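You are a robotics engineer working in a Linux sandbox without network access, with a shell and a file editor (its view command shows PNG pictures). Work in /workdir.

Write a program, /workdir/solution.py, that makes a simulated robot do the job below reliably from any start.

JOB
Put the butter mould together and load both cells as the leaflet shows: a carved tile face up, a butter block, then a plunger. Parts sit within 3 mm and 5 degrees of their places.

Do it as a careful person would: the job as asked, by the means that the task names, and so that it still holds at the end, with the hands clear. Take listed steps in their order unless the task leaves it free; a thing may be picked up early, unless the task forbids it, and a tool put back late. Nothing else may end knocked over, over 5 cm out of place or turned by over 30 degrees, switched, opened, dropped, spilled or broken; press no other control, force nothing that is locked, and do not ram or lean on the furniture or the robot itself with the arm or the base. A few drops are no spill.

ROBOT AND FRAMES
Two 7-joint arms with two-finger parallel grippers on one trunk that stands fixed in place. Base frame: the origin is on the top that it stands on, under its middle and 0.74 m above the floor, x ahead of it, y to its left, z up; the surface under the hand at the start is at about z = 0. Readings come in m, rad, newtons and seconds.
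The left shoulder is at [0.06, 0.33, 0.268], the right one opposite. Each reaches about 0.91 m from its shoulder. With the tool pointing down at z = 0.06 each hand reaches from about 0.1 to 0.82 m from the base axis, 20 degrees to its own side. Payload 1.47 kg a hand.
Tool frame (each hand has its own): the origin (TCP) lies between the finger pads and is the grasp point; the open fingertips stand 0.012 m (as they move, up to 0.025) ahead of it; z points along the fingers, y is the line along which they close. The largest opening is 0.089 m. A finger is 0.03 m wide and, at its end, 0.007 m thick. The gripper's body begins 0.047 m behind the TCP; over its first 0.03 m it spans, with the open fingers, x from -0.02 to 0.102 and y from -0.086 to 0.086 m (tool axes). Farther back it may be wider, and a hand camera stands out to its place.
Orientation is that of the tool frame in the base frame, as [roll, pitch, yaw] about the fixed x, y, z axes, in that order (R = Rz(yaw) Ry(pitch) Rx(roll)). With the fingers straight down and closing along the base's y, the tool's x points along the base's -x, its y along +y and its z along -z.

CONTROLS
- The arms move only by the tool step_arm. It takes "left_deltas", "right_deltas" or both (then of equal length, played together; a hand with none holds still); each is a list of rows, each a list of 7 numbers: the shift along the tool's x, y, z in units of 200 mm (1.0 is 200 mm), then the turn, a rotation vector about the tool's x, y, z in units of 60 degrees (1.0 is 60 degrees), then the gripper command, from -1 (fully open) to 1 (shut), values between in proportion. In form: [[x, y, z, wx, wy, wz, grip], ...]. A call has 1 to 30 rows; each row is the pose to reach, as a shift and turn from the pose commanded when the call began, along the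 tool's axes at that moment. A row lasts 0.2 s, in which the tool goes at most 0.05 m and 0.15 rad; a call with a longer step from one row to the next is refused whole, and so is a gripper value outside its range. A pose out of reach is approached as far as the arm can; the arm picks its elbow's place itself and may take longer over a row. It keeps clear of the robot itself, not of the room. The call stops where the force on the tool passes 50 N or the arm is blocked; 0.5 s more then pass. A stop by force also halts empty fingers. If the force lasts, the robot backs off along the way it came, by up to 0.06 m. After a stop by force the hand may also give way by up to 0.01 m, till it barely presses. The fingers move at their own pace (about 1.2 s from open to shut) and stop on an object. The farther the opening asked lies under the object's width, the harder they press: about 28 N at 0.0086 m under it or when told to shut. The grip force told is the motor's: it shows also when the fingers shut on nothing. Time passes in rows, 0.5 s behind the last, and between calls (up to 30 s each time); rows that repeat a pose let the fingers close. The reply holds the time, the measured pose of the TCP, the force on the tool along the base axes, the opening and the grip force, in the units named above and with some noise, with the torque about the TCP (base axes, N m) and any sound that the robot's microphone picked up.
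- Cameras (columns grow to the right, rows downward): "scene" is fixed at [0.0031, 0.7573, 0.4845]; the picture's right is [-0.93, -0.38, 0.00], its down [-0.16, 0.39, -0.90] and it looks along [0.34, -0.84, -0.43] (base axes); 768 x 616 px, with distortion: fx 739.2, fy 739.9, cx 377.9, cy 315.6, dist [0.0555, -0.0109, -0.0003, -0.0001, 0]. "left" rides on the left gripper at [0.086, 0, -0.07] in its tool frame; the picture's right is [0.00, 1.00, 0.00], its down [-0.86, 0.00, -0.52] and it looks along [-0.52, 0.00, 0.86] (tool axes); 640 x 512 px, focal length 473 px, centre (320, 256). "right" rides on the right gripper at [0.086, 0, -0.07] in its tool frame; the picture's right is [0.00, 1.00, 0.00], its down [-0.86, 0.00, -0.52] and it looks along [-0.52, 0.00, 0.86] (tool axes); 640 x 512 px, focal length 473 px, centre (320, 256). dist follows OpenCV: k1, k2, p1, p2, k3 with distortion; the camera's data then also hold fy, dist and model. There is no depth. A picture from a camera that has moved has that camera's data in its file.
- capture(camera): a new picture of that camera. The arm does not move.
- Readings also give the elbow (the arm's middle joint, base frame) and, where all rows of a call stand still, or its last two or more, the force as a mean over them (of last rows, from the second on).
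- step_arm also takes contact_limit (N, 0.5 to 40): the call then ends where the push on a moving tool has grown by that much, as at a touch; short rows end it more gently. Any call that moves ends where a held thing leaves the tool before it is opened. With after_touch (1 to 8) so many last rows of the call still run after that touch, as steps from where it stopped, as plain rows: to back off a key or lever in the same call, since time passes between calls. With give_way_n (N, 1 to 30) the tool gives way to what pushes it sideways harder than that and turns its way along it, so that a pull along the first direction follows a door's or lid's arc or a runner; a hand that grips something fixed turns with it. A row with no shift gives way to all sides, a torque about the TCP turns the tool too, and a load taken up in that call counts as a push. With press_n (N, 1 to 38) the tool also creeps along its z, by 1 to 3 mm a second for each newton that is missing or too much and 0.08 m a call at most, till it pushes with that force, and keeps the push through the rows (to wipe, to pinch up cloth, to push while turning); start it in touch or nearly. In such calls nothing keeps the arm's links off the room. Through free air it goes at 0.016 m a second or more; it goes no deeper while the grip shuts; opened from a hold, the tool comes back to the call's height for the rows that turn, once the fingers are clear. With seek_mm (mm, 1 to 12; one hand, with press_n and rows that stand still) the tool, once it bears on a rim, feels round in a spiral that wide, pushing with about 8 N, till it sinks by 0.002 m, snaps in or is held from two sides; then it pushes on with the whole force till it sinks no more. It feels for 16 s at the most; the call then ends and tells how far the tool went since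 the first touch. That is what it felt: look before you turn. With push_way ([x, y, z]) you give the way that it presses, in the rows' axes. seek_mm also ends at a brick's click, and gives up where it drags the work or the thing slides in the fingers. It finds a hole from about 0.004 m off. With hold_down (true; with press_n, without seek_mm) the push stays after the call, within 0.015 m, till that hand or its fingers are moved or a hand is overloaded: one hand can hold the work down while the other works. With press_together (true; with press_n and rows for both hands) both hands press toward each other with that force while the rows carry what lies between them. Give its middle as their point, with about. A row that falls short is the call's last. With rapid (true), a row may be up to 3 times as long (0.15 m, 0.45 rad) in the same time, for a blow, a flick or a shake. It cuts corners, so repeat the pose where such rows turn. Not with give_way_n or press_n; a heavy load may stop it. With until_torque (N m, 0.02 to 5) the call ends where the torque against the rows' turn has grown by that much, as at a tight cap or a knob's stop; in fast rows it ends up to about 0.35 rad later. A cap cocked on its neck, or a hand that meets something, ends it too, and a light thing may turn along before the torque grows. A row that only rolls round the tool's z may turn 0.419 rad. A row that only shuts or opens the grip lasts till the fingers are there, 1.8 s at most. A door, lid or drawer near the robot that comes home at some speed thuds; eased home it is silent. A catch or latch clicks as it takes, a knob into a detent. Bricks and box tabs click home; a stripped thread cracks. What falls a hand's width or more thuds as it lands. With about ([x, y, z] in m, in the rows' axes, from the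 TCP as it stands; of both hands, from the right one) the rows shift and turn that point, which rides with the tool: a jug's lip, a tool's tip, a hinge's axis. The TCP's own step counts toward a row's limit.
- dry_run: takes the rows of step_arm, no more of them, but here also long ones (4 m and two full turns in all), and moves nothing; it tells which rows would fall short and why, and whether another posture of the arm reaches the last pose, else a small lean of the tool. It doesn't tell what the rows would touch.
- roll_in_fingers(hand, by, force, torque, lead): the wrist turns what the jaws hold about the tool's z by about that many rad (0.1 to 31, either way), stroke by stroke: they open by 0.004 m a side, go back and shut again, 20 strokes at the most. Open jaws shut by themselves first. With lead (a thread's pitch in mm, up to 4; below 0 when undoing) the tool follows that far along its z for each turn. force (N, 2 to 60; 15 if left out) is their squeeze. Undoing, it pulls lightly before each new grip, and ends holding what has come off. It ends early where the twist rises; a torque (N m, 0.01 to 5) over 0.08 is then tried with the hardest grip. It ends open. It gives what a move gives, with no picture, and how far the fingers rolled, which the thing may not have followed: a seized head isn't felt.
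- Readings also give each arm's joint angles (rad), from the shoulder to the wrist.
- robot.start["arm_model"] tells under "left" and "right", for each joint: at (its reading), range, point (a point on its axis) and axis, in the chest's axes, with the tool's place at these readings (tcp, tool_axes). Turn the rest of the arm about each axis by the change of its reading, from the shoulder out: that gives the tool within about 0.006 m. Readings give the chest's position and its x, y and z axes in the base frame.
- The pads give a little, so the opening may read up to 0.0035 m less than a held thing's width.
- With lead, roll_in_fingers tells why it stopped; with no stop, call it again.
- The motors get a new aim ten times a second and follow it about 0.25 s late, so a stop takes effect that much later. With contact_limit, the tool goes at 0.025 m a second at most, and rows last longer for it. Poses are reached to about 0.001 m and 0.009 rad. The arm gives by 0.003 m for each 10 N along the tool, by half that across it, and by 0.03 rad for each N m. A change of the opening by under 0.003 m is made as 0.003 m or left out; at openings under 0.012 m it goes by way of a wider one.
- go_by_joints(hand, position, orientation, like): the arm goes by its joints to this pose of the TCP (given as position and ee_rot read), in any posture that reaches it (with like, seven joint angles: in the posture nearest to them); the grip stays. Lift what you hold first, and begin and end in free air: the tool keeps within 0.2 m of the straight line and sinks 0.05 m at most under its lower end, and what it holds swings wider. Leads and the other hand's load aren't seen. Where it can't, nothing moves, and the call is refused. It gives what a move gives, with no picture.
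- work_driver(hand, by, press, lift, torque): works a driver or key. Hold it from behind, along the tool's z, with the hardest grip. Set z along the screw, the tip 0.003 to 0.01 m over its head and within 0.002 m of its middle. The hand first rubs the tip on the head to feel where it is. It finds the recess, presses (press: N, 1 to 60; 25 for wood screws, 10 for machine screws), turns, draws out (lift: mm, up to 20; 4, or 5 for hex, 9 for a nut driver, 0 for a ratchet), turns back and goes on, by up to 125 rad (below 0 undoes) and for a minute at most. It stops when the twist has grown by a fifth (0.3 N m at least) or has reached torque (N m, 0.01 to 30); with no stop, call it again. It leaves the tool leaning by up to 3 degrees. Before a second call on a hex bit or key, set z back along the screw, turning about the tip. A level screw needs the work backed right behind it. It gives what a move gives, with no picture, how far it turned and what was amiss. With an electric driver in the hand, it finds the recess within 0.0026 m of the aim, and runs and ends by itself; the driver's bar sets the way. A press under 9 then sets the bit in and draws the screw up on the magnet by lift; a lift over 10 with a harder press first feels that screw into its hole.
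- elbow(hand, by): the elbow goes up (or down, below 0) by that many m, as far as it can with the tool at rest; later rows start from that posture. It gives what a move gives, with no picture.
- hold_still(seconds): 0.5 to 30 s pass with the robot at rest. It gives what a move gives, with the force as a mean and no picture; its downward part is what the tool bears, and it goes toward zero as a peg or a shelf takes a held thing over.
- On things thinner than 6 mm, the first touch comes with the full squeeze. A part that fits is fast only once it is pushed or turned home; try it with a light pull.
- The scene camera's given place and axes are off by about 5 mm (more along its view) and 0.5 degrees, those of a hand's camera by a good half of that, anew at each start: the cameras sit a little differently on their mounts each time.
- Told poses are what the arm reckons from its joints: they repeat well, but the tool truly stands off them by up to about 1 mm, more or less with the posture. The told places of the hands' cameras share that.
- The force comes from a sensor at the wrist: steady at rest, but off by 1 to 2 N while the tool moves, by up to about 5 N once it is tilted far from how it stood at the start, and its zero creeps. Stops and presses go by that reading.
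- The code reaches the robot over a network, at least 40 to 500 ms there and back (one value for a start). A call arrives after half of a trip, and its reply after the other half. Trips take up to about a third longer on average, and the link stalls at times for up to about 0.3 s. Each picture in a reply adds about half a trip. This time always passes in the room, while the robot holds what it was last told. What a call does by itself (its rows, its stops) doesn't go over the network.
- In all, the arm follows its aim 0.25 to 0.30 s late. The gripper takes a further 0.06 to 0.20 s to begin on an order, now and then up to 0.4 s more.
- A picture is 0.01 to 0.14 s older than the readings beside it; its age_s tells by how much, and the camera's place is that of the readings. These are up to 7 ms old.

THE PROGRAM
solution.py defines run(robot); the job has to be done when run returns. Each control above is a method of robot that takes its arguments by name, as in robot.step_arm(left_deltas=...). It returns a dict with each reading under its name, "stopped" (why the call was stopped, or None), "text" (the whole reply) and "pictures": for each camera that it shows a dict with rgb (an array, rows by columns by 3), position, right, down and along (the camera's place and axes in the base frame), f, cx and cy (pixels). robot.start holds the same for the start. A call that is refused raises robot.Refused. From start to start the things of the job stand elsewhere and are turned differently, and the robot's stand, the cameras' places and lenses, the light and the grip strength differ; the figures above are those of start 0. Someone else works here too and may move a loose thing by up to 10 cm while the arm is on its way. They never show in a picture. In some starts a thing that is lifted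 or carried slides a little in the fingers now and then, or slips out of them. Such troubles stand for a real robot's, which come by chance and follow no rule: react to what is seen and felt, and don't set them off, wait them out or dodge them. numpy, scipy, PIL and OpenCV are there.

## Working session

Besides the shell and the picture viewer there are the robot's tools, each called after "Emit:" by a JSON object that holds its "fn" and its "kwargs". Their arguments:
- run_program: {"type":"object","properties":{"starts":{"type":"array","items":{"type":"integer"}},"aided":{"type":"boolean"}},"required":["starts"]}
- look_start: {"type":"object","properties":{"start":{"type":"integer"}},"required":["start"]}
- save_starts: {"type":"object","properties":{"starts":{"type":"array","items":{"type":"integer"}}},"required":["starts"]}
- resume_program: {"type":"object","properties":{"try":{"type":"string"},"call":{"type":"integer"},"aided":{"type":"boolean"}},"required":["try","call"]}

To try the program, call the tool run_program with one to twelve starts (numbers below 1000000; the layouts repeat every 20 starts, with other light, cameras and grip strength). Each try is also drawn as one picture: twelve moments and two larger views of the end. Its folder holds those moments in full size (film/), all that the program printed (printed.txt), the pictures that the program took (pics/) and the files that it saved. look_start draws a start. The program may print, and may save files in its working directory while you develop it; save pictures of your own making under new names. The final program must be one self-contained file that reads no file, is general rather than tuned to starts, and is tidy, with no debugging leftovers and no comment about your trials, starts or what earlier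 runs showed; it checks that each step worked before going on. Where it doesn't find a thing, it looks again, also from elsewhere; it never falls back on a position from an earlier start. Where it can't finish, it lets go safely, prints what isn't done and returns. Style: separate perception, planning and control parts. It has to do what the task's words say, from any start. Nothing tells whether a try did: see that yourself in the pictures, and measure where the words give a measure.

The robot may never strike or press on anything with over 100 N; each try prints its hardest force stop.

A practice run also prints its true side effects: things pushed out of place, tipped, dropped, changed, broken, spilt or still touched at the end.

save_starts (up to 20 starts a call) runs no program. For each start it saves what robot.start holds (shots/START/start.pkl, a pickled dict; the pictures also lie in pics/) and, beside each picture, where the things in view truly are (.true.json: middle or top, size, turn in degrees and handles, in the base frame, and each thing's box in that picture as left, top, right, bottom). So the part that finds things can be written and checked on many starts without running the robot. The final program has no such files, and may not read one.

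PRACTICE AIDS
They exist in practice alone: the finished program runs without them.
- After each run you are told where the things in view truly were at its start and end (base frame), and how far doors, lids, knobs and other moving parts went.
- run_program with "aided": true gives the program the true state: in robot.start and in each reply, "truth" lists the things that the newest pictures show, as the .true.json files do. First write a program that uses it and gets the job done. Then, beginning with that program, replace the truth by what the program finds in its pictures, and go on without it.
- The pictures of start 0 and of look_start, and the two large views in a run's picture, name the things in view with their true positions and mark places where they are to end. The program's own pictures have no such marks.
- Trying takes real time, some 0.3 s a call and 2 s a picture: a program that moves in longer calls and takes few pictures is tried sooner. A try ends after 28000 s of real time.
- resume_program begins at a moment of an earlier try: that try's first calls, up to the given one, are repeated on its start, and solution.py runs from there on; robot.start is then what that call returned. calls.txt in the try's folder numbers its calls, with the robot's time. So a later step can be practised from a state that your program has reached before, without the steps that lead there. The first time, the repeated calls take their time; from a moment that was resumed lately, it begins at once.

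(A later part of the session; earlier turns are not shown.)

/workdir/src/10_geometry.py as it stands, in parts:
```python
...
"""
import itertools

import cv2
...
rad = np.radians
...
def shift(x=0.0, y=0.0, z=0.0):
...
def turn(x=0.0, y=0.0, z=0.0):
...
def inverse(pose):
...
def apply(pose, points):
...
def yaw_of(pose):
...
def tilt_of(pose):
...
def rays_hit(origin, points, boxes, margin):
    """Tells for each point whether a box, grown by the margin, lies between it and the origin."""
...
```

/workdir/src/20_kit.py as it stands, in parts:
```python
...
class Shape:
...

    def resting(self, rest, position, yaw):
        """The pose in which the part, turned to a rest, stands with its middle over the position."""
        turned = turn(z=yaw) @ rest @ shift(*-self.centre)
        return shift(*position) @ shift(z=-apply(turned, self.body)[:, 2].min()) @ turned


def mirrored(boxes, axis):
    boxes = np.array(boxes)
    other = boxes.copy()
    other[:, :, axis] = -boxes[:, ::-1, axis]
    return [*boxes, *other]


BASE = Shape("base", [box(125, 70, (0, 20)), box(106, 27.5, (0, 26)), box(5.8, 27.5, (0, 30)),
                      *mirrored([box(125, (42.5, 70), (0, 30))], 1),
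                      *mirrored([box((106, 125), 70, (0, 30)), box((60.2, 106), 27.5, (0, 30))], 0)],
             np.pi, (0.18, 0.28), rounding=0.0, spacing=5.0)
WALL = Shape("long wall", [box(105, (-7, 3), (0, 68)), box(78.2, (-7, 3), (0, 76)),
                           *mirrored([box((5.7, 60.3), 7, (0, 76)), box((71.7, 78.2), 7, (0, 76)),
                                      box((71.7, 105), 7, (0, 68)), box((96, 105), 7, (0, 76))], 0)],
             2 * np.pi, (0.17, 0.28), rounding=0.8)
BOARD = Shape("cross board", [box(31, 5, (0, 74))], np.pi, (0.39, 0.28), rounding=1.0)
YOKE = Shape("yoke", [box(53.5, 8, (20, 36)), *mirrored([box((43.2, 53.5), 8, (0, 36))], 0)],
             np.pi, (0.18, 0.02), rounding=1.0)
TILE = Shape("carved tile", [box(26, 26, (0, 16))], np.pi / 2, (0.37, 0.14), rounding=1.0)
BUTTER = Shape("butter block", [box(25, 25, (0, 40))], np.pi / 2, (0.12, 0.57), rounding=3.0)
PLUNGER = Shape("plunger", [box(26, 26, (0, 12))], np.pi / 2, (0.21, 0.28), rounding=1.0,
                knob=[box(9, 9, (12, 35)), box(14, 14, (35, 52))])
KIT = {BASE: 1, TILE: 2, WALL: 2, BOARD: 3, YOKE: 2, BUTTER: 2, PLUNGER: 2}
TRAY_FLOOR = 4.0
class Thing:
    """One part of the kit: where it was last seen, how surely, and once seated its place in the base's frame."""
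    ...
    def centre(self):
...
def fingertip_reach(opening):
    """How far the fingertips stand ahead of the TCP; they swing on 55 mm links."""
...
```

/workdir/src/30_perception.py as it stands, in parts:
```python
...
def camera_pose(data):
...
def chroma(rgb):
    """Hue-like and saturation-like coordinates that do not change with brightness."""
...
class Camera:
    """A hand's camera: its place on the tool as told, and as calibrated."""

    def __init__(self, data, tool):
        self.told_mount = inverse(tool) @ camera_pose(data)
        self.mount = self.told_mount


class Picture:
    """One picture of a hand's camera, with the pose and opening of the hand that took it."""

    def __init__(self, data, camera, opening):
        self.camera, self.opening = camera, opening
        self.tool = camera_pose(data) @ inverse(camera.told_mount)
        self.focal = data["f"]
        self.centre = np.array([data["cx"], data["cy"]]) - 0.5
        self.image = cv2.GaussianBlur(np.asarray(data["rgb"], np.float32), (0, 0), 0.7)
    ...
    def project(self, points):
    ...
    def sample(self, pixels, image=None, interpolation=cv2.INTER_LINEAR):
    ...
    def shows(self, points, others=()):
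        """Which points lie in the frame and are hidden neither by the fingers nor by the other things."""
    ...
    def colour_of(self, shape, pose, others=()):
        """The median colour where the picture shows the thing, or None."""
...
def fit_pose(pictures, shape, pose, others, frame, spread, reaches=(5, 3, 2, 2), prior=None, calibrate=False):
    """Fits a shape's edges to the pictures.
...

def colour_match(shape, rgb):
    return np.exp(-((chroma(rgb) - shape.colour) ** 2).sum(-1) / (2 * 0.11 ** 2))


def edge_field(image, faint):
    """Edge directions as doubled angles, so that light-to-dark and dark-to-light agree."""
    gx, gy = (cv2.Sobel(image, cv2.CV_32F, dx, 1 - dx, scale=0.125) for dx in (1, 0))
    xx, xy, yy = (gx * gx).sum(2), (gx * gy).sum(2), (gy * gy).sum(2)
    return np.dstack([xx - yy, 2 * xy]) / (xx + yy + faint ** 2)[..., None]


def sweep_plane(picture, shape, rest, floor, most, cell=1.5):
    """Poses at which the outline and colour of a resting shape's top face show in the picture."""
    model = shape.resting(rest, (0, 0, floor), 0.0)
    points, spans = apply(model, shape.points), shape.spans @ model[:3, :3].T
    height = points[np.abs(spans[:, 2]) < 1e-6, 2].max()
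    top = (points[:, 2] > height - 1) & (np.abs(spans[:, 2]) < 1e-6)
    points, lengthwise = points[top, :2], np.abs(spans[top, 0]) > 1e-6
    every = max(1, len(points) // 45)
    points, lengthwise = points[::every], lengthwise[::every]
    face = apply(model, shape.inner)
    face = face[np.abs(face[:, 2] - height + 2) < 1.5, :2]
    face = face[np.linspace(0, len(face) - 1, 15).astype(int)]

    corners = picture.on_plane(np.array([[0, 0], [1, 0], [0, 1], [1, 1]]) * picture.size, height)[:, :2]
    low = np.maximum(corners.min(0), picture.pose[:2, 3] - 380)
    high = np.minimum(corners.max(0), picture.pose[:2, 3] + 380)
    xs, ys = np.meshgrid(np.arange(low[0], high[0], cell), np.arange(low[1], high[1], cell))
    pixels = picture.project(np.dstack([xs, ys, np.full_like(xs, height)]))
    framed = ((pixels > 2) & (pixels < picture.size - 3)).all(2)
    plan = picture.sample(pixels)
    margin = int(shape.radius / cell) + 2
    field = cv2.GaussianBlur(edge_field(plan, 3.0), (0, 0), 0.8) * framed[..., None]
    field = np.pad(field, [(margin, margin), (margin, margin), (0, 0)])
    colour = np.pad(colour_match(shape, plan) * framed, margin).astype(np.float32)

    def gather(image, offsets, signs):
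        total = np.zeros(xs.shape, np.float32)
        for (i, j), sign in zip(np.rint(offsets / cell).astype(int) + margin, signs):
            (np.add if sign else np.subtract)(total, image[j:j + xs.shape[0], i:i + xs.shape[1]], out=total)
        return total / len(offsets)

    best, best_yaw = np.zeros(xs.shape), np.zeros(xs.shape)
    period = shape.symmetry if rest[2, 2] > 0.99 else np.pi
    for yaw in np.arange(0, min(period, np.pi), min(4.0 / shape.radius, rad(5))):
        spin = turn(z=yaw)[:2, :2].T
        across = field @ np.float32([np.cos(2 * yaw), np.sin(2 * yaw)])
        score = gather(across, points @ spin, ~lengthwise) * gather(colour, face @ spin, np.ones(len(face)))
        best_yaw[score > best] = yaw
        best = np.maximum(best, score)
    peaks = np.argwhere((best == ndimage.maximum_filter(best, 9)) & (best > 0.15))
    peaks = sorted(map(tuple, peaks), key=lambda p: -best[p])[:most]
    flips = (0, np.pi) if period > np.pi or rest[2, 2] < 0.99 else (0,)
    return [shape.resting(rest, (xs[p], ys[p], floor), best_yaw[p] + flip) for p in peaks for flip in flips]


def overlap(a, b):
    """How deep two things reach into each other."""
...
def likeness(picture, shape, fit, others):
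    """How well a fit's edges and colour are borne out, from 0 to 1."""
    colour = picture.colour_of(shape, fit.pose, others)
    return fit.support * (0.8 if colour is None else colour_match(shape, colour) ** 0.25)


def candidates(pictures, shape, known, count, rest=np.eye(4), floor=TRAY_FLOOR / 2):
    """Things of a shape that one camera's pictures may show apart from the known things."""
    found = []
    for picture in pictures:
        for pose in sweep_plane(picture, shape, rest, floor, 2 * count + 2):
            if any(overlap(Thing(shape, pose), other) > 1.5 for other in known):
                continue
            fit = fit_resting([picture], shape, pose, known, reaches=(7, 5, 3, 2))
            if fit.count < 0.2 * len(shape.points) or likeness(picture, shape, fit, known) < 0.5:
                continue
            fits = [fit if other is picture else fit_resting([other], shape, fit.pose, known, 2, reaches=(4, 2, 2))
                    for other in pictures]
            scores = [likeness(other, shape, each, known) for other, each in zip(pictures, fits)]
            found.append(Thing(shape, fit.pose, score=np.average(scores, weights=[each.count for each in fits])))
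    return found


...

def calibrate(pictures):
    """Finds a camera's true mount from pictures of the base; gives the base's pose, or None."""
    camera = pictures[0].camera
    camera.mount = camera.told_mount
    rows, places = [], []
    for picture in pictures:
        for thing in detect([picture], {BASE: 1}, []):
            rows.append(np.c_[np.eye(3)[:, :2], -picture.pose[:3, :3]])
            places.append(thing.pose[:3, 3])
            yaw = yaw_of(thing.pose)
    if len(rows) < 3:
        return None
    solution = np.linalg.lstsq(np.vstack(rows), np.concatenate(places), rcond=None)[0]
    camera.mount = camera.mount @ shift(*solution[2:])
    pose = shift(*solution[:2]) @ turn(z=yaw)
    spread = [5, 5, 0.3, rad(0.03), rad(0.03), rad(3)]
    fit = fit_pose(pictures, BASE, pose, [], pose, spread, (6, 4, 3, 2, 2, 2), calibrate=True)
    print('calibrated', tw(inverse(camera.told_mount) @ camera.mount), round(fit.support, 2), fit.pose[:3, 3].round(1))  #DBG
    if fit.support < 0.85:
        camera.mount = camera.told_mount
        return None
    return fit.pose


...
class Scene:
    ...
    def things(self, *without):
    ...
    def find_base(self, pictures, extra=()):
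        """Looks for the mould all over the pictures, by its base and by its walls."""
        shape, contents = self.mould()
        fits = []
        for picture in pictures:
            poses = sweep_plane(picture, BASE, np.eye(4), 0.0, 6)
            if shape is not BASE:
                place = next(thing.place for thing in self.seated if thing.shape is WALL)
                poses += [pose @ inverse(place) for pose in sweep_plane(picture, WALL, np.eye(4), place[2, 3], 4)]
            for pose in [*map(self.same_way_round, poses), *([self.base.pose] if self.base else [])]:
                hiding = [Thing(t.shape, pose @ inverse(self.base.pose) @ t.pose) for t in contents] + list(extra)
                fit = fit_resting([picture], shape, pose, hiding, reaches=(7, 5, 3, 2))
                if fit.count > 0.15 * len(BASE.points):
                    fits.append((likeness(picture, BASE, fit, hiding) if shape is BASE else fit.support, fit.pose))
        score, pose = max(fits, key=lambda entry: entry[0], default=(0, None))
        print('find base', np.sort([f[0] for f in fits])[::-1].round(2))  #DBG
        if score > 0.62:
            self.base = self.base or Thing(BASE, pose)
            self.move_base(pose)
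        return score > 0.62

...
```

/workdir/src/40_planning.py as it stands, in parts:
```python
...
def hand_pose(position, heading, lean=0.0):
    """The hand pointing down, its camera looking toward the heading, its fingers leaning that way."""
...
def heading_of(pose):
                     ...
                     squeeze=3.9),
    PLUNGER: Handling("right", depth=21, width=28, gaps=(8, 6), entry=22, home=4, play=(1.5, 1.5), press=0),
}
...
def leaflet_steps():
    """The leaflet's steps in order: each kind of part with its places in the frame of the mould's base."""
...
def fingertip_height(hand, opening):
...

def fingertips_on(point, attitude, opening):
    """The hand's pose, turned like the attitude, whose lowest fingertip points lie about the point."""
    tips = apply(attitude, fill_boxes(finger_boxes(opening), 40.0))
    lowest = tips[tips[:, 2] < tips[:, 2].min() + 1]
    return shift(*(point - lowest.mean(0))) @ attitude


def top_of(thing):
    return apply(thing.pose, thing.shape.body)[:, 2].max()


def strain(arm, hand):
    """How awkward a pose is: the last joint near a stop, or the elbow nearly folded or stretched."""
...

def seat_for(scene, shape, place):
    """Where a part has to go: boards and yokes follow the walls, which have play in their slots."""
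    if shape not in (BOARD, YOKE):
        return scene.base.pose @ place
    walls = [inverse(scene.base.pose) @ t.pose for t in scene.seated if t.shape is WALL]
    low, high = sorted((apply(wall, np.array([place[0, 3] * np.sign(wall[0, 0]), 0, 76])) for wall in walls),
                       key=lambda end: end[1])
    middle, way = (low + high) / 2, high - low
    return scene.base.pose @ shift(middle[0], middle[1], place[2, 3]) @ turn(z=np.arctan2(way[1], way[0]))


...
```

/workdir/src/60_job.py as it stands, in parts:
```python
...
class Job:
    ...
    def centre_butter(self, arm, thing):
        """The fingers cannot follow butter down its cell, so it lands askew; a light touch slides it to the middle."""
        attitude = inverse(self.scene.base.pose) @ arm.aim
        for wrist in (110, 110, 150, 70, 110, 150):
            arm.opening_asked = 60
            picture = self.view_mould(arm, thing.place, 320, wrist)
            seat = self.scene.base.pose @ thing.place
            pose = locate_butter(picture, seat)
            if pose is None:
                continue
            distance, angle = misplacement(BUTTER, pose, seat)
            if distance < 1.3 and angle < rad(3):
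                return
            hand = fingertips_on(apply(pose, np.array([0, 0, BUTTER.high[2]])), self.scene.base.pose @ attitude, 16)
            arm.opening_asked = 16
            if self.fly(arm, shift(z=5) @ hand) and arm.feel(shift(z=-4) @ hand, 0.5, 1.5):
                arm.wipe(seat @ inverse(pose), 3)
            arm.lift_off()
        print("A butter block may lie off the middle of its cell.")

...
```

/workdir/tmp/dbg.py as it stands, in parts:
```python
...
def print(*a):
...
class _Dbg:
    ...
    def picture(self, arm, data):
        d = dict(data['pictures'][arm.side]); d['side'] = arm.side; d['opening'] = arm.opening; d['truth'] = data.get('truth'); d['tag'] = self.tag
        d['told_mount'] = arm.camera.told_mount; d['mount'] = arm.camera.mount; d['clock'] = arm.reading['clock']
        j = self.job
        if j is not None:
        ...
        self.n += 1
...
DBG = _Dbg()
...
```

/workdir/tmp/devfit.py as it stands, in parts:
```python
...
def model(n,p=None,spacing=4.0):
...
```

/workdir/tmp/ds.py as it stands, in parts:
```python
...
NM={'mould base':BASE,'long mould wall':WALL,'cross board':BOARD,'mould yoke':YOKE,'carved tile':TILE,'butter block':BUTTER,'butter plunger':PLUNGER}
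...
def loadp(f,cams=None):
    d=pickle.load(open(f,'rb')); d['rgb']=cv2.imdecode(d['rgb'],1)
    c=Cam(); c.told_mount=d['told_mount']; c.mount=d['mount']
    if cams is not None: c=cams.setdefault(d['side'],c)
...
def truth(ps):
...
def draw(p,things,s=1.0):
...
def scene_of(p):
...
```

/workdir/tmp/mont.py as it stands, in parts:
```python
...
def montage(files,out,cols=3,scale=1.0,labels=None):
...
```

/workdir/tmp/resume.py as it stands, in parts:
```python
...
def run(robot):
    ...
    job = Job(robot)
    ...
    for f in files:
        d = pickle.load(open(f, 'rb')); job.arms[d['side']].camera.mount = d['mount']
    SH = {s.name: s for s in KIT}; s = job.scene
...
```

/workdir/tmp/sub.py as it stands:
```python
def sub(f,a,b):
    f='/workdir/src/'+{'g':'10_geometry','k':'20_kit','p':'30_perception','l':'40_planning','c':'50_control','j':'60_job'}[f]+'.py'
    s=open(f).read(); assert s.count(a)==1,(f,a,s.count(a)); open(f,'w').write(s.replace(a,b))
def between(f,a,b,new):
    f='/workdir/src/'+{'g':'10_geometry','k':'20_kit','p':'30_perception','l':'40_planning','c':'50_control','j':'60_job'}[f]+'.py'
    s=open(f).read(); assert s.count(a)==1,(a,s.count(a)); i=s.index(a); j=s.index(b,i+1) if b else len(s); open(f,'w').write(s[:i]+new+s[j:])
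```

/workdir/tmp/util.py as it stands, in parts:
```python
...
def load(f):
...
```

View /workdir/tmp/m1.png

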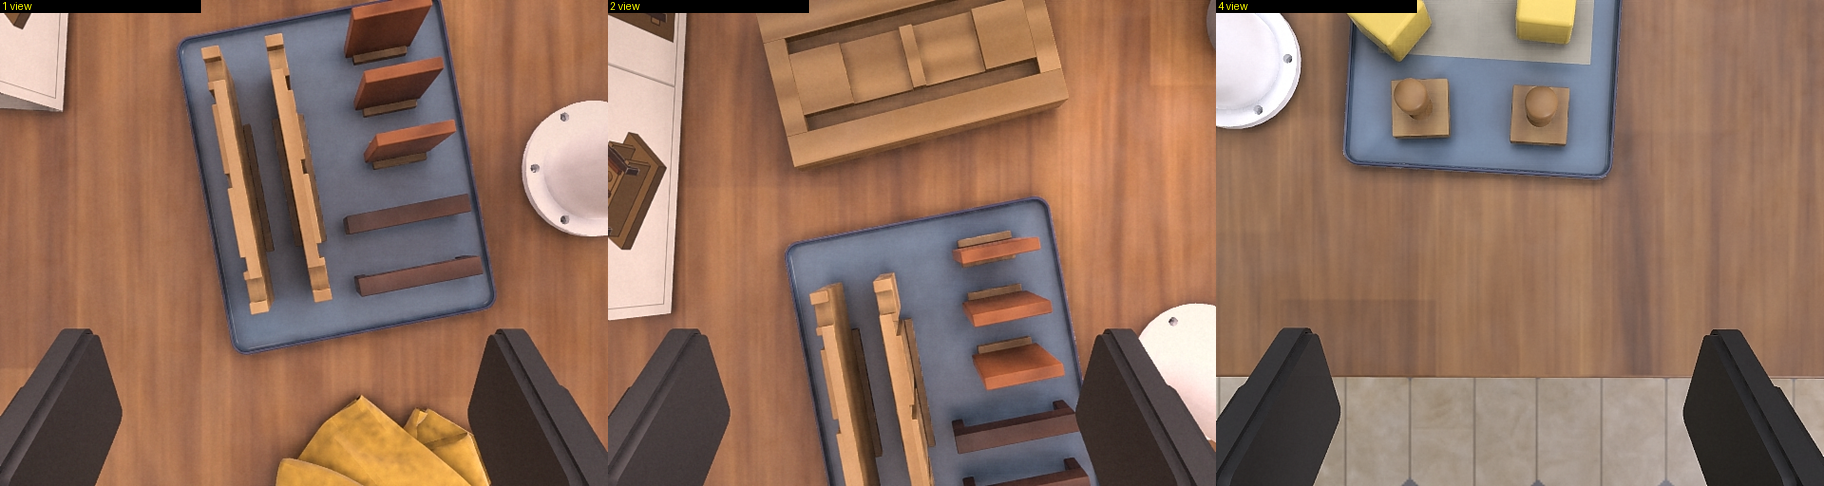

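```bash
cd /workdir && cat > tmp/t18.py <<'E'
import sys,glob; sys.path.insert(0,'/workdir/tmp')
from ds import *
rows=[]
for r in sorted(glob.glob('/workdir/runs/0[01][789]*')+glob.glob('/workdir/runs/026*')):
    fs=sorted(glob.glob(r+'/p*.pkl'))[:14]
    if len(fs)<14: continue
    try: ps=[loadp(f) for f in fs]
    except Exception as e: continue
    if not ps[0].d['truth'] or ps[0].d['tag']!='view' or ps[0].d['clock']>30: continue
    for side in('left','right'):
        C={}
        own=[p for p in ps if p.d['side']==side]
        for p in own:
            p.camera.mount=own[-1].d['mount']
            T=truth([p])
            for t in T:
                c=p.colour_of(t.shape,t.pose,[o for o in T if o is not t])
                if c is not None: C.setdefault(t.shape.name,[]).append(chroma(c))
        if 'base' not in C: continue
        b=np.median(C['base'],0)
        for k,v in C.items():
            for c in v: rows.append((r[-3:],side,k,c,b))
        print(r[-3:],side[0],b.round(2),end='; ')
print()
for s in KIT:
    c=np.array([x[3] for x in rows if x[2]==s.name]); b=np.array([x[4] for x in rows if x[2]==s.name])
    n=c-b+np.median([x[4] for x in rows],0)
    print(s.name,s.colour,len(c),'raw',np.median(c,0),c.std(0),c.min(0),c.max(0),'bal',np.median(n,0),n.std(0),n.min(0),n.max(0))
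E
python3 tmp/t18.py
```

```text
100 l [0.23 0.3 ]; 100 r [0.22 0.28]; 101 l [0.15 0.28]; 101 r [0.2  0.33]; 105 l [0.18 0.31]; 105 r [0.19 0.3 ]; 111 l [0.2  0.29]; 111 r [0.26 0.3 ]; 114 l [0.24 0.37]; 114 r [0.21 0.3 ]; 115 l [0.19 0.28]; 115 r [0.18 0.28]; 116 l [0.18 0.3 ]; 116 r [0.18 0.26]; 119 l [0.18 0.27]; 119 r [0.21 0.3 ]; 121 l [0.3  0.33]; 121 r [0.19 0.28]; 122 l [0.2  0.31]; 122 r [0.2 0.3]; 123 l [0.23 0.27]; 123 r [0.16 0.26]; 124 l [0.15 0.25]; 124 r [0.19 0.27]; 125 l [0.21 0.3 ]; 125 r [0.21 0.3 ]; 126 l [0.25 0.35]; 126 r [0.25 0.35]; 128 l [0.21 0.26]; 128 r [0.19 0.23]; 130 l [0.25 0.32]; 130 r [0.19 0.29]; 131 l [0.18 0.3 ]; 131 r [0.19 0.31]; 133 l [0.22 0.3 ]; 133 r [0.23 0.3 ]; 136 l [0.22 0.34]; 136 r [0.21 0.32]; 138 l [0.19 0.33]; 138 r [0.19 0.31]; 
base [0.18 0.28] 227 raw [0.2 0.3] [0.03 0.03] [0.15 0.23] [0.31 0.4 ] bal [0.2 0.3] [0.   0.01] [0.18 0.26] [0.21 0.33]
carved tile [0.37 0.14] 251 raw [0.39 0.15] [0.06 0.06] [ 0.17 -0.06] [0.58 0.31] bal [0.38 0.15] [0.06 0.06] [ 0.2  -0.02] [0.49 0.28]
long wall [0.17 0.28] 156 raw [0.21 0.3 ] [0.04 0.04] [0.13 0.19] [0.32 0.42] bal [0.2 0.3] [0.02 0.03] [0.16 0.22] [0.27 0.42]
cross board [0.39 0.28] 215 raw [0.42 0.29] [0.09 0.08] [ 0.03 -0.01] [0.62 0.52] bal [0.41 0.29] [0.07 0.07] [ 0.04 -0.01] [0.51 0.48]
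yoke [0.18 0.02] 92 raw [0.19 0.04] [0.06 0.04] [-0.05 -0.12] [0.42 0.13] bal [0.18 0.04] [0.05 0.03] [-0.08 -0.12] [0.32 0.13]
butter block [0.12 0.57] 128 raw [0.13 0.59] [0.03 0.05] [0.08 0.47] [0.2  0.71] bal [0.13 0.59] [0.01 0.04] [0.1  0.45] [0.15 0.68]
plunger [0.21 0.28] 120 raw [0.23 0.27] [0.03 0.04] [-0.    0.18] [0.29 0.37] bal [0.22 0.28] [0.03 0.04] [-0.05  0.16] [0.26 0.37]
```

```bash
cd /workdir && grep -n -B1 -A1 "125\. *\]" runs/026_start124/log.txt | cut -c1-220; grep -h "stopped" runs/026*/log.txt | sed 's/row [0-9]*//' | cut -c1-100 | sed 's/\[.*//' | sort | uniq -c; grep -h -c LOST runs/026*/log.txt | tr '\n' ' '; echo; grep -h "sought" runs/026*/log.txt; for r in runs/026*; do echo -n "${r: -3} "; awk '/ at [0-9.]+ picture/{if(n)printf "%s:%d ",k,n; k=substr($1,1,2); n=0} /down to/{n++} END{printf "%s:%d\n",k,n}' $r/log.txt; done; grep -h "held tight" runs/026*/log.txt | tr -d '[]' | awk '$5>2.5{print $5,$9,$10}' | tr '\n' ';'
```

```text
191-   butter [ 1.43  0.33 -0.01 24.45] 0.43 12
192:   stopped: stopped in row 6 (right hand): the force on the tool changed by as much as was asked; the comma [334.3 -49.9 125. ] [-0.3 -0.8  1.2] 6.8
193-A butter block may lie off the middle of its cell.
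     12    stopped: stopped in  (left hand): it sank and bears again, or is held from two sides; the command
     88    stopped: stopped in  (left hand): the force on the tool changed by as much as was asked; the comm
     56    stopped: stopped in  (right hand): the force on the tool changed by as much as was asked; the com
0 0 0 0 0 0 0 0 0 0 0 0 
   sought to [-1.68 -2.53 -0.18  0.12  0.02  0.16] [-0.2  0.7  1.3]
   sought to [-1.43  3.36  3.49 -0.09 -0.43 -0.11] [-0.7  0.3  1.3]
   sought to [ 1.08 -1.9   0.62 -0.08 -1.13 -0.04] [ 0.8 -0.2  0.5]
   sought to [ 4.82  2.55  4.56 -0.17 -1.04  0.34] [ 0.6 -0.9  0.6]
   sought to [-3.85  1.9   1.04 -0.89  0.61  0.45] [ 0.  -0.3  0.8]
   sought to [ 3.63  2.89 -0.04  0.16 -3.26  0.18] [-0.3  1.   2.5]
   sought to [-1.71  1.92 -0.3   0.33  0.58  0.03] [-0.2 -0.1  0.4]
   sought to [-1.58 -2.84 -0.31 -0.68  0.65  0.07] [-1.8  0.9  2.8]
   sought to [-0.69 -0.1   0.2   0.23  0.09 -0.67] [-0.6 -0.2  0.7]
   sought to [-0.41 -1.86 -0.59 -0.4  -0.12  0.09] [0.5 0.  0.8]
   sought to [-0.    1.7  -0.32 -1.43 -0.72  0.33] [0.8 1.2 1.9]
   sought to [-0.04  0.35 -0.06  0.51  0.37  0.03] [0.  0.  0.8]
121 ca:1 ca:1 lo:1 lo:1
122 ca:1 ca:1 lo:3 lo:3 cr:1 cr:1 cr:1 yo:1 yo:1 bu:1 bu:1 pl:1 pl:1
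123 ca:1 ca:1 lo:1 lo:1 cr:1 cr:1 cr:1 yo:1 yo:1 bu:1 bu:1 pl:1 pl:1
124 ca:2 ca:1 lo:3 lo:4 cr:1 cr:1 cr:1 yo:1 yo:1 bu:1 bu:1 pl:1 pl:1
125 ca:1 ca:1 lo:1 lo:1 cr:1 cr:2 cr:1 yo:1 yo:1 bu:1 bu:1 pl:1 pl:1
126 ca:1 ca:1 lo:1 lo:3 cr:2 cr:1 cr:1 yo:1 yo:1 bu:1 bu:1 pl:1 pl:1
128 ca:1 ca:1 lo:2 lo:1 cr:1 cr:1 cr:1 yo:1 yo:1 bu:1 bu:1 pl:1 pl:1
130 ca:1 ca:1 lo:3 lo:3 cr:1 cr:3 cr:1 yo:1 yo:1 bu:1 bu:1 pl:1 pl:1
131 ca:1 ca:1 lo:1 lo:1 cr:1 cr:1 cr:2 yo:1 yo:2 bu:1 bu:1 pl:1 pl:1
133 ca:1 ca:1 lo:1 lo:1 cr:1 cr:1 cr:3 yo:2 yo:1 bu:1 bu:1 pl:1 pl:1
136 ca:1 ca:1 lo:3 lo:3 cr:1 cr:1 cr:1 yo:1 yo:1 bu:1 bu:1 pl:1 pl:1
138 ca:1 ca:1 lo:3 lo:2 cr:1 cr:2 cr:1 yo:1 yo:1 bu:1 bu:1 pl:1 pl:1
6.09 0.64 0.66;7.46 0.89 0.84;4.95 0.94 0.88;4.36 0.68 0.59;5.5 0.62 0.61;3.33 0.8 0.84;3.52 0.97 0.98;5.39 0.79 0.77;3.72 0.73 0.74;5.11 1.0 1.0;5.41 0.98 0.95;3.04 0.85 0.79;
```

```bash
cd /workdir && cat > tmp/bias.py <<'E'
import sys,glob,pickle; sys.path.insert(0,'/workdir/tmp')
from ds import *
PL=[(sh,pl) for sh,pls in leaflet_steps() for pl in pls]
E={}
for r in sorted(sum([glob.glob('/workdir/runs/'+a+'*') for a in sys.argv[1:]],[])):
    base=None; seen=set()
    for f in sorted(glob.glob(r+'/p*.pkl'))[10:]:
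        d=pickle.load(open(f,'rb'))
        mine=next((p for n,p,_ in d['things'] if n=='base'),None)
        for t in d['truth'] or []:
            if t['name']=='mould base' and mine is not None: base=shift(*(1000*np.array(t['centre'][:2])))@turn(z=yaw_of(mine))
        if base is None or d['tag']!='check': continue
        R=turn(z=-heading_of(camera_pose(d)@inverse(d['told_mount'])))[:3,:3]
        for t in d['truth'] or []:
            if t['name'] in NM and NM[t['name']] not in (BASE,BUTTER):
                s=NM[t['name']]
                for k,(sh,pl) in enumerate(PL):
                    e=1000*np.array(t['centre'])-apply(base@pl,sh.centre)
                    if sh is s and np.linalg.norm(e)<15 and k not in seen: seen.add(k); E.setdefault(s.name,[]).append(np.r_[(R@e)[:2],e[:2],(R@(mine[:3,3]-base[:3,3])),(mine[:3,3]-base[:3,3])[:2]])
print('part in tool xy | part in world xy | base belief in tool xyz | in world')
for k,v in E.items(): v=np.array(v); print(k[-6:],len(v),v.mean(0),'sd',v.std(0))
E
python3 tmp/bias.py 026 019
```

```text
part in tool xy | part in world xy | base belief in tool xyz | in world
d tile 40 [ 0.31 -0.16  0.2  -0.17 -0.1  -0.16 -0.64  0.11 -0.21] sd [0.59 0.8  0.7  0.74 0.43 0.68 0.37 0.54 0.58]
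g wall 39 [-0.07 -0.19  0.18 -0.26 -0.04  0.   -0.55  0.04 -0.41] sd [0.68 0.53 0.53 0.64 0.81 1.18 0.36 0.87 1.07]
 board 45 [-0.22 -0.26  0.25 -0.26 -0.67 -0.35 -0.48 -0.04 -0.64] sd [0.96 0.8  0.86 0.9  1.15 0.88 0.5  1.06 1.07]
yoke 28 [-0.3  -0.12  0.1  -0.13 -0.57 -0.29 -0.4  -0.11 -0.42] sd [0.86 1.14 1.21 0.81 1.26 1.01 0.43 1.2  1.18]
lunger 28 [-0.42 -0.39 -0.04 -0.12  0.2  -0.39 -0.12  0.12 -0.49] sd [1.07 0.74 1.17 0.81 0.97 0.87 0.42 0.93 0.88]
```

```bash
cd /workdir && cat > tmp/e1.py <<'E'
import sys; sys.path.insert(0,'/workdir/tmp')
from sub import *
# colours
for a,b in (('(0.18, 0.28), rounding=0.0','(0.2, 0.3), rounding=0.0'),('(0.17, 0.28)','(0.2, 0.3)'),('(0.39, 0.28)','(0.41, 0.29)'),('(0.18, 0.02)','(0.18, 0.04)'),('(0.37, 0.14)','(0.38, 0.15)'),('(0.12, 0.57)','(0.13, 0.59)'),('(0.21, 0.28)','(0.22, 0.28)')): sub('k',a,b)
sub('p','''its place on the tool as told, and as calibrated."""''','''its place on the tool as told and as calibrated, and its colour cast."""''')
sub('p','''        self.mount = self.told_mount


class''','''        self.mount = self.told_mount
        self.cast = np.zeros(2)

    def colour_match(self, shape, rgb):
        """How like a shape's colour these are, from 0 to 1; glare makes a colour paler, shade deeper."""
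        colours = chroma(rgb) - self.cast
        depth = np.clip(colours @ shape.colour / (shape.colour @ shape.colour), 0.7, 1.2)
        return np.exp(-((colours - depth[..., None] * shape.colour) ** 2).sum(-1) / (2 * 0.1 ** 2))


class''')
between('p','def colour_match(shape, rgb):','def edge_field','')
sub('p','np.pad(colour_match(shape, plan)','np.pad(picture.camera.colour_match(shape, plan)')
sub('p','else colour_match(shape, colour) ** 0.25','else picture.camera.colour_match(shape, colour) ** 0.25')
sub('p','''        return None
    return fit.pose


def edge_scores''','''        return None
    colours = [picture.colour_of(BASE, fit.pose) for picture in pictures]
    camera.cast = np.median([chroma(colour) for colour in colours if colour is not None], 0) - BASE.colour
    return fit.pose


def edge_scores''')
sub('p','''Finds a camera's true mount from''','''Finds a camera's true mount and colour cast from''')
# upright sweep without rests
sub('p','def sweep_plane(picture, shape, rest, floor, most, cell=1.5):','def sweep_plane(picture, shape, floor, most, cell=1.5):')
sub('p',"of a resting shape's top face","of an upright shape's top face")
sub('p','''    model = shape.resting(rest, (0, 0, floor), 0.0)
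    points, spans = apply(model, shape.points), shape.spans @ model[:3, :3].T
''','''    points, spans = shape.points + [0, 0, floor], shape.spans
''')
sub('p','face = apply(model, shape.inner)','face = shape.inner + [0, 0, floor]')
sub('p','''    period = shape.symmetry if rest[2, 2] > 0.99 else np.pi
    for yaw in np.arange(0, min(period, np.pi),''','''    for yaw in np.arange(0, min(shape.symmetry, np.pi),''')
sub('p','''    flips = (0, np.pi) if period > np.pi or rest[2, 2] < 0.99 else (0,)
    return [shape.resting(rest, (xs[p], ys[p], floor), best_yaw[p] + flip) for p in peaks for flip in flips]
''','''    flips = (0, np.pi) if shape.symmetry > np.pi else (0,)
    return [shift(xs[p], ys[p], floor) @ turn(z=best_yaw[p] + flip) for p in peaks for flip in flips]


def sweep_space(pictures, shape, floor, low, high, most, cell=2.5, layer=5.0):
    """Poses between two corners of the table at which a shape shows, however it lies or leans on the floor."""
    xs, ys = np.meshgrid(np.arange(low[0], high[0], cell), np.arange(low[1], high[1], cell))
    margin = int(shape.radius / cell) + 2
    images = [cv2.GaussianBlur(picture.image, (0, 0), 1.2) for picture in pictures]

    @functools.cache
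    def slice_at(level):
        edges, colour, views = 0, 0, 0.3
        for picture, image in zip(pictures, images):
            pixels = picture.project(np.dstack([xs, ys, np.full_like(xs, floor + level * layer)]))
            framed = ((pixels > 2) & (pixels < picture.size - 3)).all(2)
            plan = picture.sample(pixels, image)
            edges = edges + framed * (edge_field(plan, 5.0) @ [1, 1j])
            colour = colour + framed * picture.camera.colour_match(shape, plan)
            views = views + framed
        return np.pad(edges / views, margin).astype(np.complex64), np.pad(colour / views, margin).astype(np.float32)

    def gather(kind, points):
        places = np.rint(points / [cell, cell, layer]).astype(int) + [margin, margin, 0]
        return sum(slice_at(level)[kind][j:j + xs.shape[0], i:i + xs.shape[1]] for i, j, level in places)

    best, best_pose, poses = np.zeros(xs.shape), np.zeros(xs.shape, int), []
    for rest in shape.rests():
        eye = apply(inverse(rest), np.array([0, 0, 400.0]))
        spans = shape.spans @ rest[:3, :3].T
        level = np.abs(spans[:, 2]) < 0.8 * np.linalg.norm(spans, axis=1)
        index = np.flatnonzero(level & ~rays_hit(eye, shape.points, shape.boxes, -0.05)
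                               & (apply(rest, shape.points)[:, 2] > 3))
        index = index[np.linspace(0, len(index) - 1, 40).astype(int)]
        ways = np.abs(shape.spans[index]).argmax(1)
        face = shape.body[~rays_hit(eye, shape.body, shape.boxes, -0.05)]
        face = 0.85 * face[np.linspace(0, len(face) - 1, 12).astype(int)] + 0.15 * shape.centre
        for yaw in np.arange(0, 2 * np.pi, min(5.0 / shape.radius, rad(8))):
            pose = turn(z=yaw) @ rest
            points = apply(pose, shape.points[index])
            edges = sum(gather(0, points[ways == k]) * complex(-np.exp(-2j * np.arctan2(pose[1, k], pose[0, k])))
                        for k in set(ways)).real / len(index)
            score = edges * np.sqrt(gather(1, apply(pose, face)) / len(face))
            best_pose[score > best] = len(poses)
            best = np.maximum(best, score)
            poses.append(pose)
    peaks = np.argwhere((best == ndimage.maximum_filter(best, 3)) & (best > 0.12))
    peaks = sorted(map(tuple, peaks), key=lambda p: -best[p])[:most]
    DBG.peaks = [best[p] for p in peaks]  #DBG
    return [shift(xs[p], ys[p], floor) @ poses[best_pose[p]] for p in peaks]
''')
sub('p','def candidates(pictures, shape, known, count, rest=np.eye(4), floor=TRAY_FLOOR / 2):','def candidates(pictures, shape, known, count):')
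sub('p','sweep_plane(picture, shape, rest, floor, 2 * count + 2)','sweep_plane(picture, shape, TRAY_FLOOR / 2, 2 * count + 2)')
sub('p','BASE, np.eye(4), 0.0, 6)','BASE, 0.0, 6)')
sub('p','WALL, np.eye(4), place[2, 3], 4)','WALL, place[2, 3], 4)')
sub('g','import itertools\n','import functools\nimport itertools\n')
between('k','    def resting(self','def mirrored','''    def rests(self):
        """The ways in which the part may lie or lean, each with its middle over the origin and its foot at 0."""
        rolls = np.arange(0, 2 * np.pi if self.symmetry > np.pi else np.pi + 0.1, rad(15))
        turns = [turn(x=roll) for roll in rolls]
        if self.symmetry > np.pi / 2:
            turns += [turn(y=rad(pitch)) @ turn(x=rad(roll)) for roll in (90, -90) for pitch in (-30, -15, 15, 30)]
        if self.symmetry == np.pi:
            turns += [turn(y=rad(pitch)) @ turn(x=np.pi / 2) for pitch in (-75, -60, -45, 45, 60, 75, 90)]
        poses = [rotation @ shift(*-self.centre) for rotation in turns]
        return [shift(z=-apply(pose, self.body)[:, 2].min()) @ pose for pose in poses]


''')
sub('p','def calibrate(pictures):','''def fit_lying(pictures, shape, pose, others, play=8.0, **options):
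    """Fits a thing that may lie any way."""
    spread = [play] * 3 + [rad(play)] * 3
    return fit_pose(pictures, shape, pose, others, shift(*apply(pose, shape.centre)), spread, **options)


def detect_fallen(pictures, shape, known, floor, low, high, guesses=()):
    """The likeliest thing of a shape that lies any way between two corners of the table, or None."""
    poses = [pose for pose in sweep_space(pictures, shape, floor, low, high, 150)
             if all(overlap(Thing(shape, pose), other) < 2.5 for other in known)]
    found = []
    for pose in [*guesses, *poses[:12]]:
        showing = [picture for picture in pictures if picture.shows(apply(pose, shape.points), known).mean() > 0.2]
        if len(showing) > 1:
            fit = fit_lying(showing, shape, pose, known, reaches=(8, 6, 4, 3, 2, 2))
            thing = Thing(shape, fit.pose, score=np.median([likeness(each, shape, fit, known) for each in showing]))
            print('   fallen?', thing.centre.round(), round(np.degrees(tilt_of(fit.pose))), round(fit.support, 2), round(thing.score, 2), fit.count)  #DBG
            if fit.count > 0.3 * len(shape.points) and all(overlap(thing, other) < 1 for other in known):
                found.append(thing)
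    return max((thing for thing in found if thing.score > 0.6), key=lambda thing: thing.score, default=None)


def calibrate(pictures):''')
# touch pose for centring
between('l','def fingertips_on(','def top_of','')
sub('l','def seat_for(','''def choose_touch(arm, thing, opening):
    """The hand's pose with its fingertips on the middle of a thing's top, as upright as the arm allows."""
    options = []
    for quarter_turns, lean in itertools.product(range(4), rad([0, 6, 12, 18, -6, -12, -18])):
        hand = thing.pose @ hand_pose((0, 0, 0), quarter_turns * np.pi / 2, lean) @ shift(z=10 - fingertip_reach(opening))
        hand = shift(z=top_of(thing) - fingertip_height(hand, opening)) @ hand
        options.append((strain(arm, hand) + 6 * abs(lean), hand))
    return min(options, key=lambda option: option[0])[1]


def seat_for(''')
sub('j','''        attitude = inverse(self.scene.base.pose) @ arm.aim
''','')
sub('j','fingertips_on(apply(pose, np.array([0, 0, BUTTER.high[2]])), self.scene.base.pose @ attitude, 16)','choose_touch(arm, Thing(BUTTER, pose), 16)')
sub('j','distance < 1.3 and','distance < 1.4 and')
sub('l','play=(1.5, 1.5), press=0','play=(1.1, 1.1), press=0')
E
python3 tmp/e1.py; sed -i 's/c=Cam(); c.told_mount/c=Camera.__new__(Camera); c.cast=d.get("cast",np.zeros(2)); c.told_mount/' tmp/ds.py; sed -i "s/d\['mount'\] = arm.camera.mount;/d['mount'] = arm.camera.mount; d['cast'] = arm.camera.cast;/" tmp/dbg.py; sed -i "s/camera.mount = d\['mount'\]/camera.mount = d['mount']; job.arms[d['side']].camera.cast = d.get('cast', np.zeros(2))/" tmp/resume.py
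grep -n "LOST" runs/019_start119/log.txt; python3 - <<'E'
import pickle,glob
for f in sorted(glob.glob('/workdir/runs/019_start119/p*.pkl'))[38:]:
    d=pickle.load(open(f,'rb')); print(f[-7:-4],d['tag'],d['side'][0],round(d['clock']),[round(1000*x) for x in d['position']],end=' | ')
print([(t['name'],t['centre'],t['tilt']) for t in d['truth'] if t['tilt']] if 0 else '')
E
```

```text
99:LOST cross board [299. 151.  85.] 0.0 328.4
039 check l 314 [340, -205, 236] | 040 hover l 319 [220, 130, 196] | 041 down l 323 [220, 131, 151] | 042 lost l 328 [220, 131, 232] | 043 view l 334 [296, 150, 400] | 044 view l 337 [327, 398, 430] | 045 view l 339 [326, 208, 430] | 046 view l 341 [326, 28, 430] | 047 view r 347 [334, -502, 432] | 048 view r 350 [333, -322, 431] | 049 view r 352 [334, -132, 432] | 050 view l 360 [216, 398, 430] | 051 view l 362 [217, 208, 430] | 052 view l 364 [217, 28, 431] | 053 view l 368 [436, 398, 430] | 054 view l 370 [437, 208, 430] | 055 view l 372 [437, 28, 430] | 056 view r 378 [223, -502, 432] | 057 view r 380 [223, -322, 431] | 058 view r 382 [223, -132, 432] | 059 view r 386 [443, -502, 431] | 060 view r 388 [443, -322, 432] | 061 view r 391 [443, -133, 432] | 
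```

```bash
cd /workdir && cat > tmp/t19.py <<'E'
import sys,glob; sys.path.insert(0,'/workdir/tmp')
from ds import *
from mont import montage
cams={}; ps=[loadp(f'/workdir/runs/019_start119/p{n:03d}.pkl',cams) for n in (43,45,51,54,44,50)]
s=scene_of(ps[1]); known=s.things(); print([(t.shape.name,t.centre.round()) for t in s.loose])
for p in ps[:2]: print([(t['name'],t['centre'],t['tilt']) for t in p.d['truth'] if t.get('tilt')])
out=[]
for shape in (BOARD,YOKE,WALL):
    t0=time.time(); t=detect_fallen(ps,shape,known,3,(150,0),(450,400)); print(shape.name,t and (t.centre.round(1),t.score),np.array(DBG.peaks[:8]),time.time()-t0)
    if t: out.append(t)
for k,p in enumerate(ps[:3]): Image.fromarray(draw(p,known+out,1.5)).save(f'tmp/e{k}.png')
montage([f'tmp/e{k}.png' for k in (0,2)],'tmp/m1.png',2,0.9,['a','b'])
E
python3 tmp/t19.py
```

```text
[('plunger', array([ 420., -525.,   28.])), ('plunger', array([ 310., -528.,   27.])), ('butter block', array([ 417., -430.,   21.])), ('yoke', array([293., 210.,  22.])), ('butter block', array([ 284., -428.,   21.])), ('yoke', array([279., 265.,  20.]))]
[('cross board', [0.314, 0.189, 0.014], 98), ('mould yoke', [0.285, 0.237, 0.012], 90)]
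[('cross board', [0.314, 0.189, 0.014], 98), ('mould yoke', [0.285, 0.237, 0.012], 90)]
   fallen? [204.  25.  35.] 151 0.22 0.18 261
   fallen? [224.  81.  39.] 149 0.18 0.18 399
   fallen? [411.  50.  34.] 100 0.42 0.34 347
   fallen? [204.  37.  34.] 30 0.21 0.16 289
   fallen? [423.  47.  29.] 101 0.3 0.24 278
   fallen? [221.  95.  38.] 149 0.2 0.19 370
   fallen? [204.  57.  32.] 150 0.17 0.17 325
   fallen? [197.  47.  38.] 19 0.26 0.26 308
   fallen? [203.  63.  31.] 149 0.21 0.21 328
   fallen? [204.  41.  34.] 151 0.2 0.2 303
   fallen? [207.  55.  37.] 2 0.11 0.11 302
   fallen? [308. 178.  14.] 89 0.52 0.5 272
cross board None [0.76 0.52 0.47 0.46 0.45 0.44 0.44 0.44] 2.141658067703247
   fallen? [286. 236.  11.] 88 0.86 0.86 319
   fallen? [275. 233.  10.] 83 0.59 0.17 375
   fallen? [385. 186.  22.] 168 0.48 0.23 538
   fallen? [390. 172.  15.] 179 0.56 0.23 448
   fallen? [387. 184.  14.] 174 0.66 0.32 438
   fallen? [406. 191.  26.] 166 0.44 0.36 628
   fallen? [381. 179.   8.] 9 0.62 0.25 448
   fallen? [416. 192.  24.] 164 0.27 0.22 519
   fallen? [432. 198.  26.] 168 0.42 0.32 613
   fallen? [377.  31.   6.] 167 0.26 0.04 204
   fallen? [423. 196.  21.] 20 0.27 0.21 531
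   fallen? [426. 190.  17.] 11 0.37 0.22 512
yoke (array([286.4, 235.9,  11. ]), np.float64(0.8574288815663116)) [0.62 0.48 0.47 0.46 0.45 0.45 0.43 0.43] 2.958169460296631
   fallen? [226. 101.  36.] 161 0.13 0.12 538
   fallen? [229.  92.  37.] 162 0.13 0.12 513
   fallen? [225. 119.  46.] 163 0.16 0.13 695
   fallen? [220. 124.  36.] 160 0.12 0.11 671
   fallen? [236. 132.  49.] 168 0.2 0.15 1193
   fallen? [206. 112.  20.] 97 0.27 0.23 933
   fallen? [235. 138.  46.] 167 0.22 0.16 1107
   fallen? [221.  96.  34.] 146 0.25 0.24 602
   fallen? [241. 133.  39.] 165 0.33 0.25 1057
   fallen? [232. 146.  40.] 168 0.27 0.13 1005
   fallen? [219. 135.  37.] 163 0.13 0.12 669
   fallen? [216. 126.  40.] 150 0.19 0.17 834
long wall None [0.35 0.35 0.34 0.34 0.34 0.34 0.34 0.34] 5.856674671173096
```

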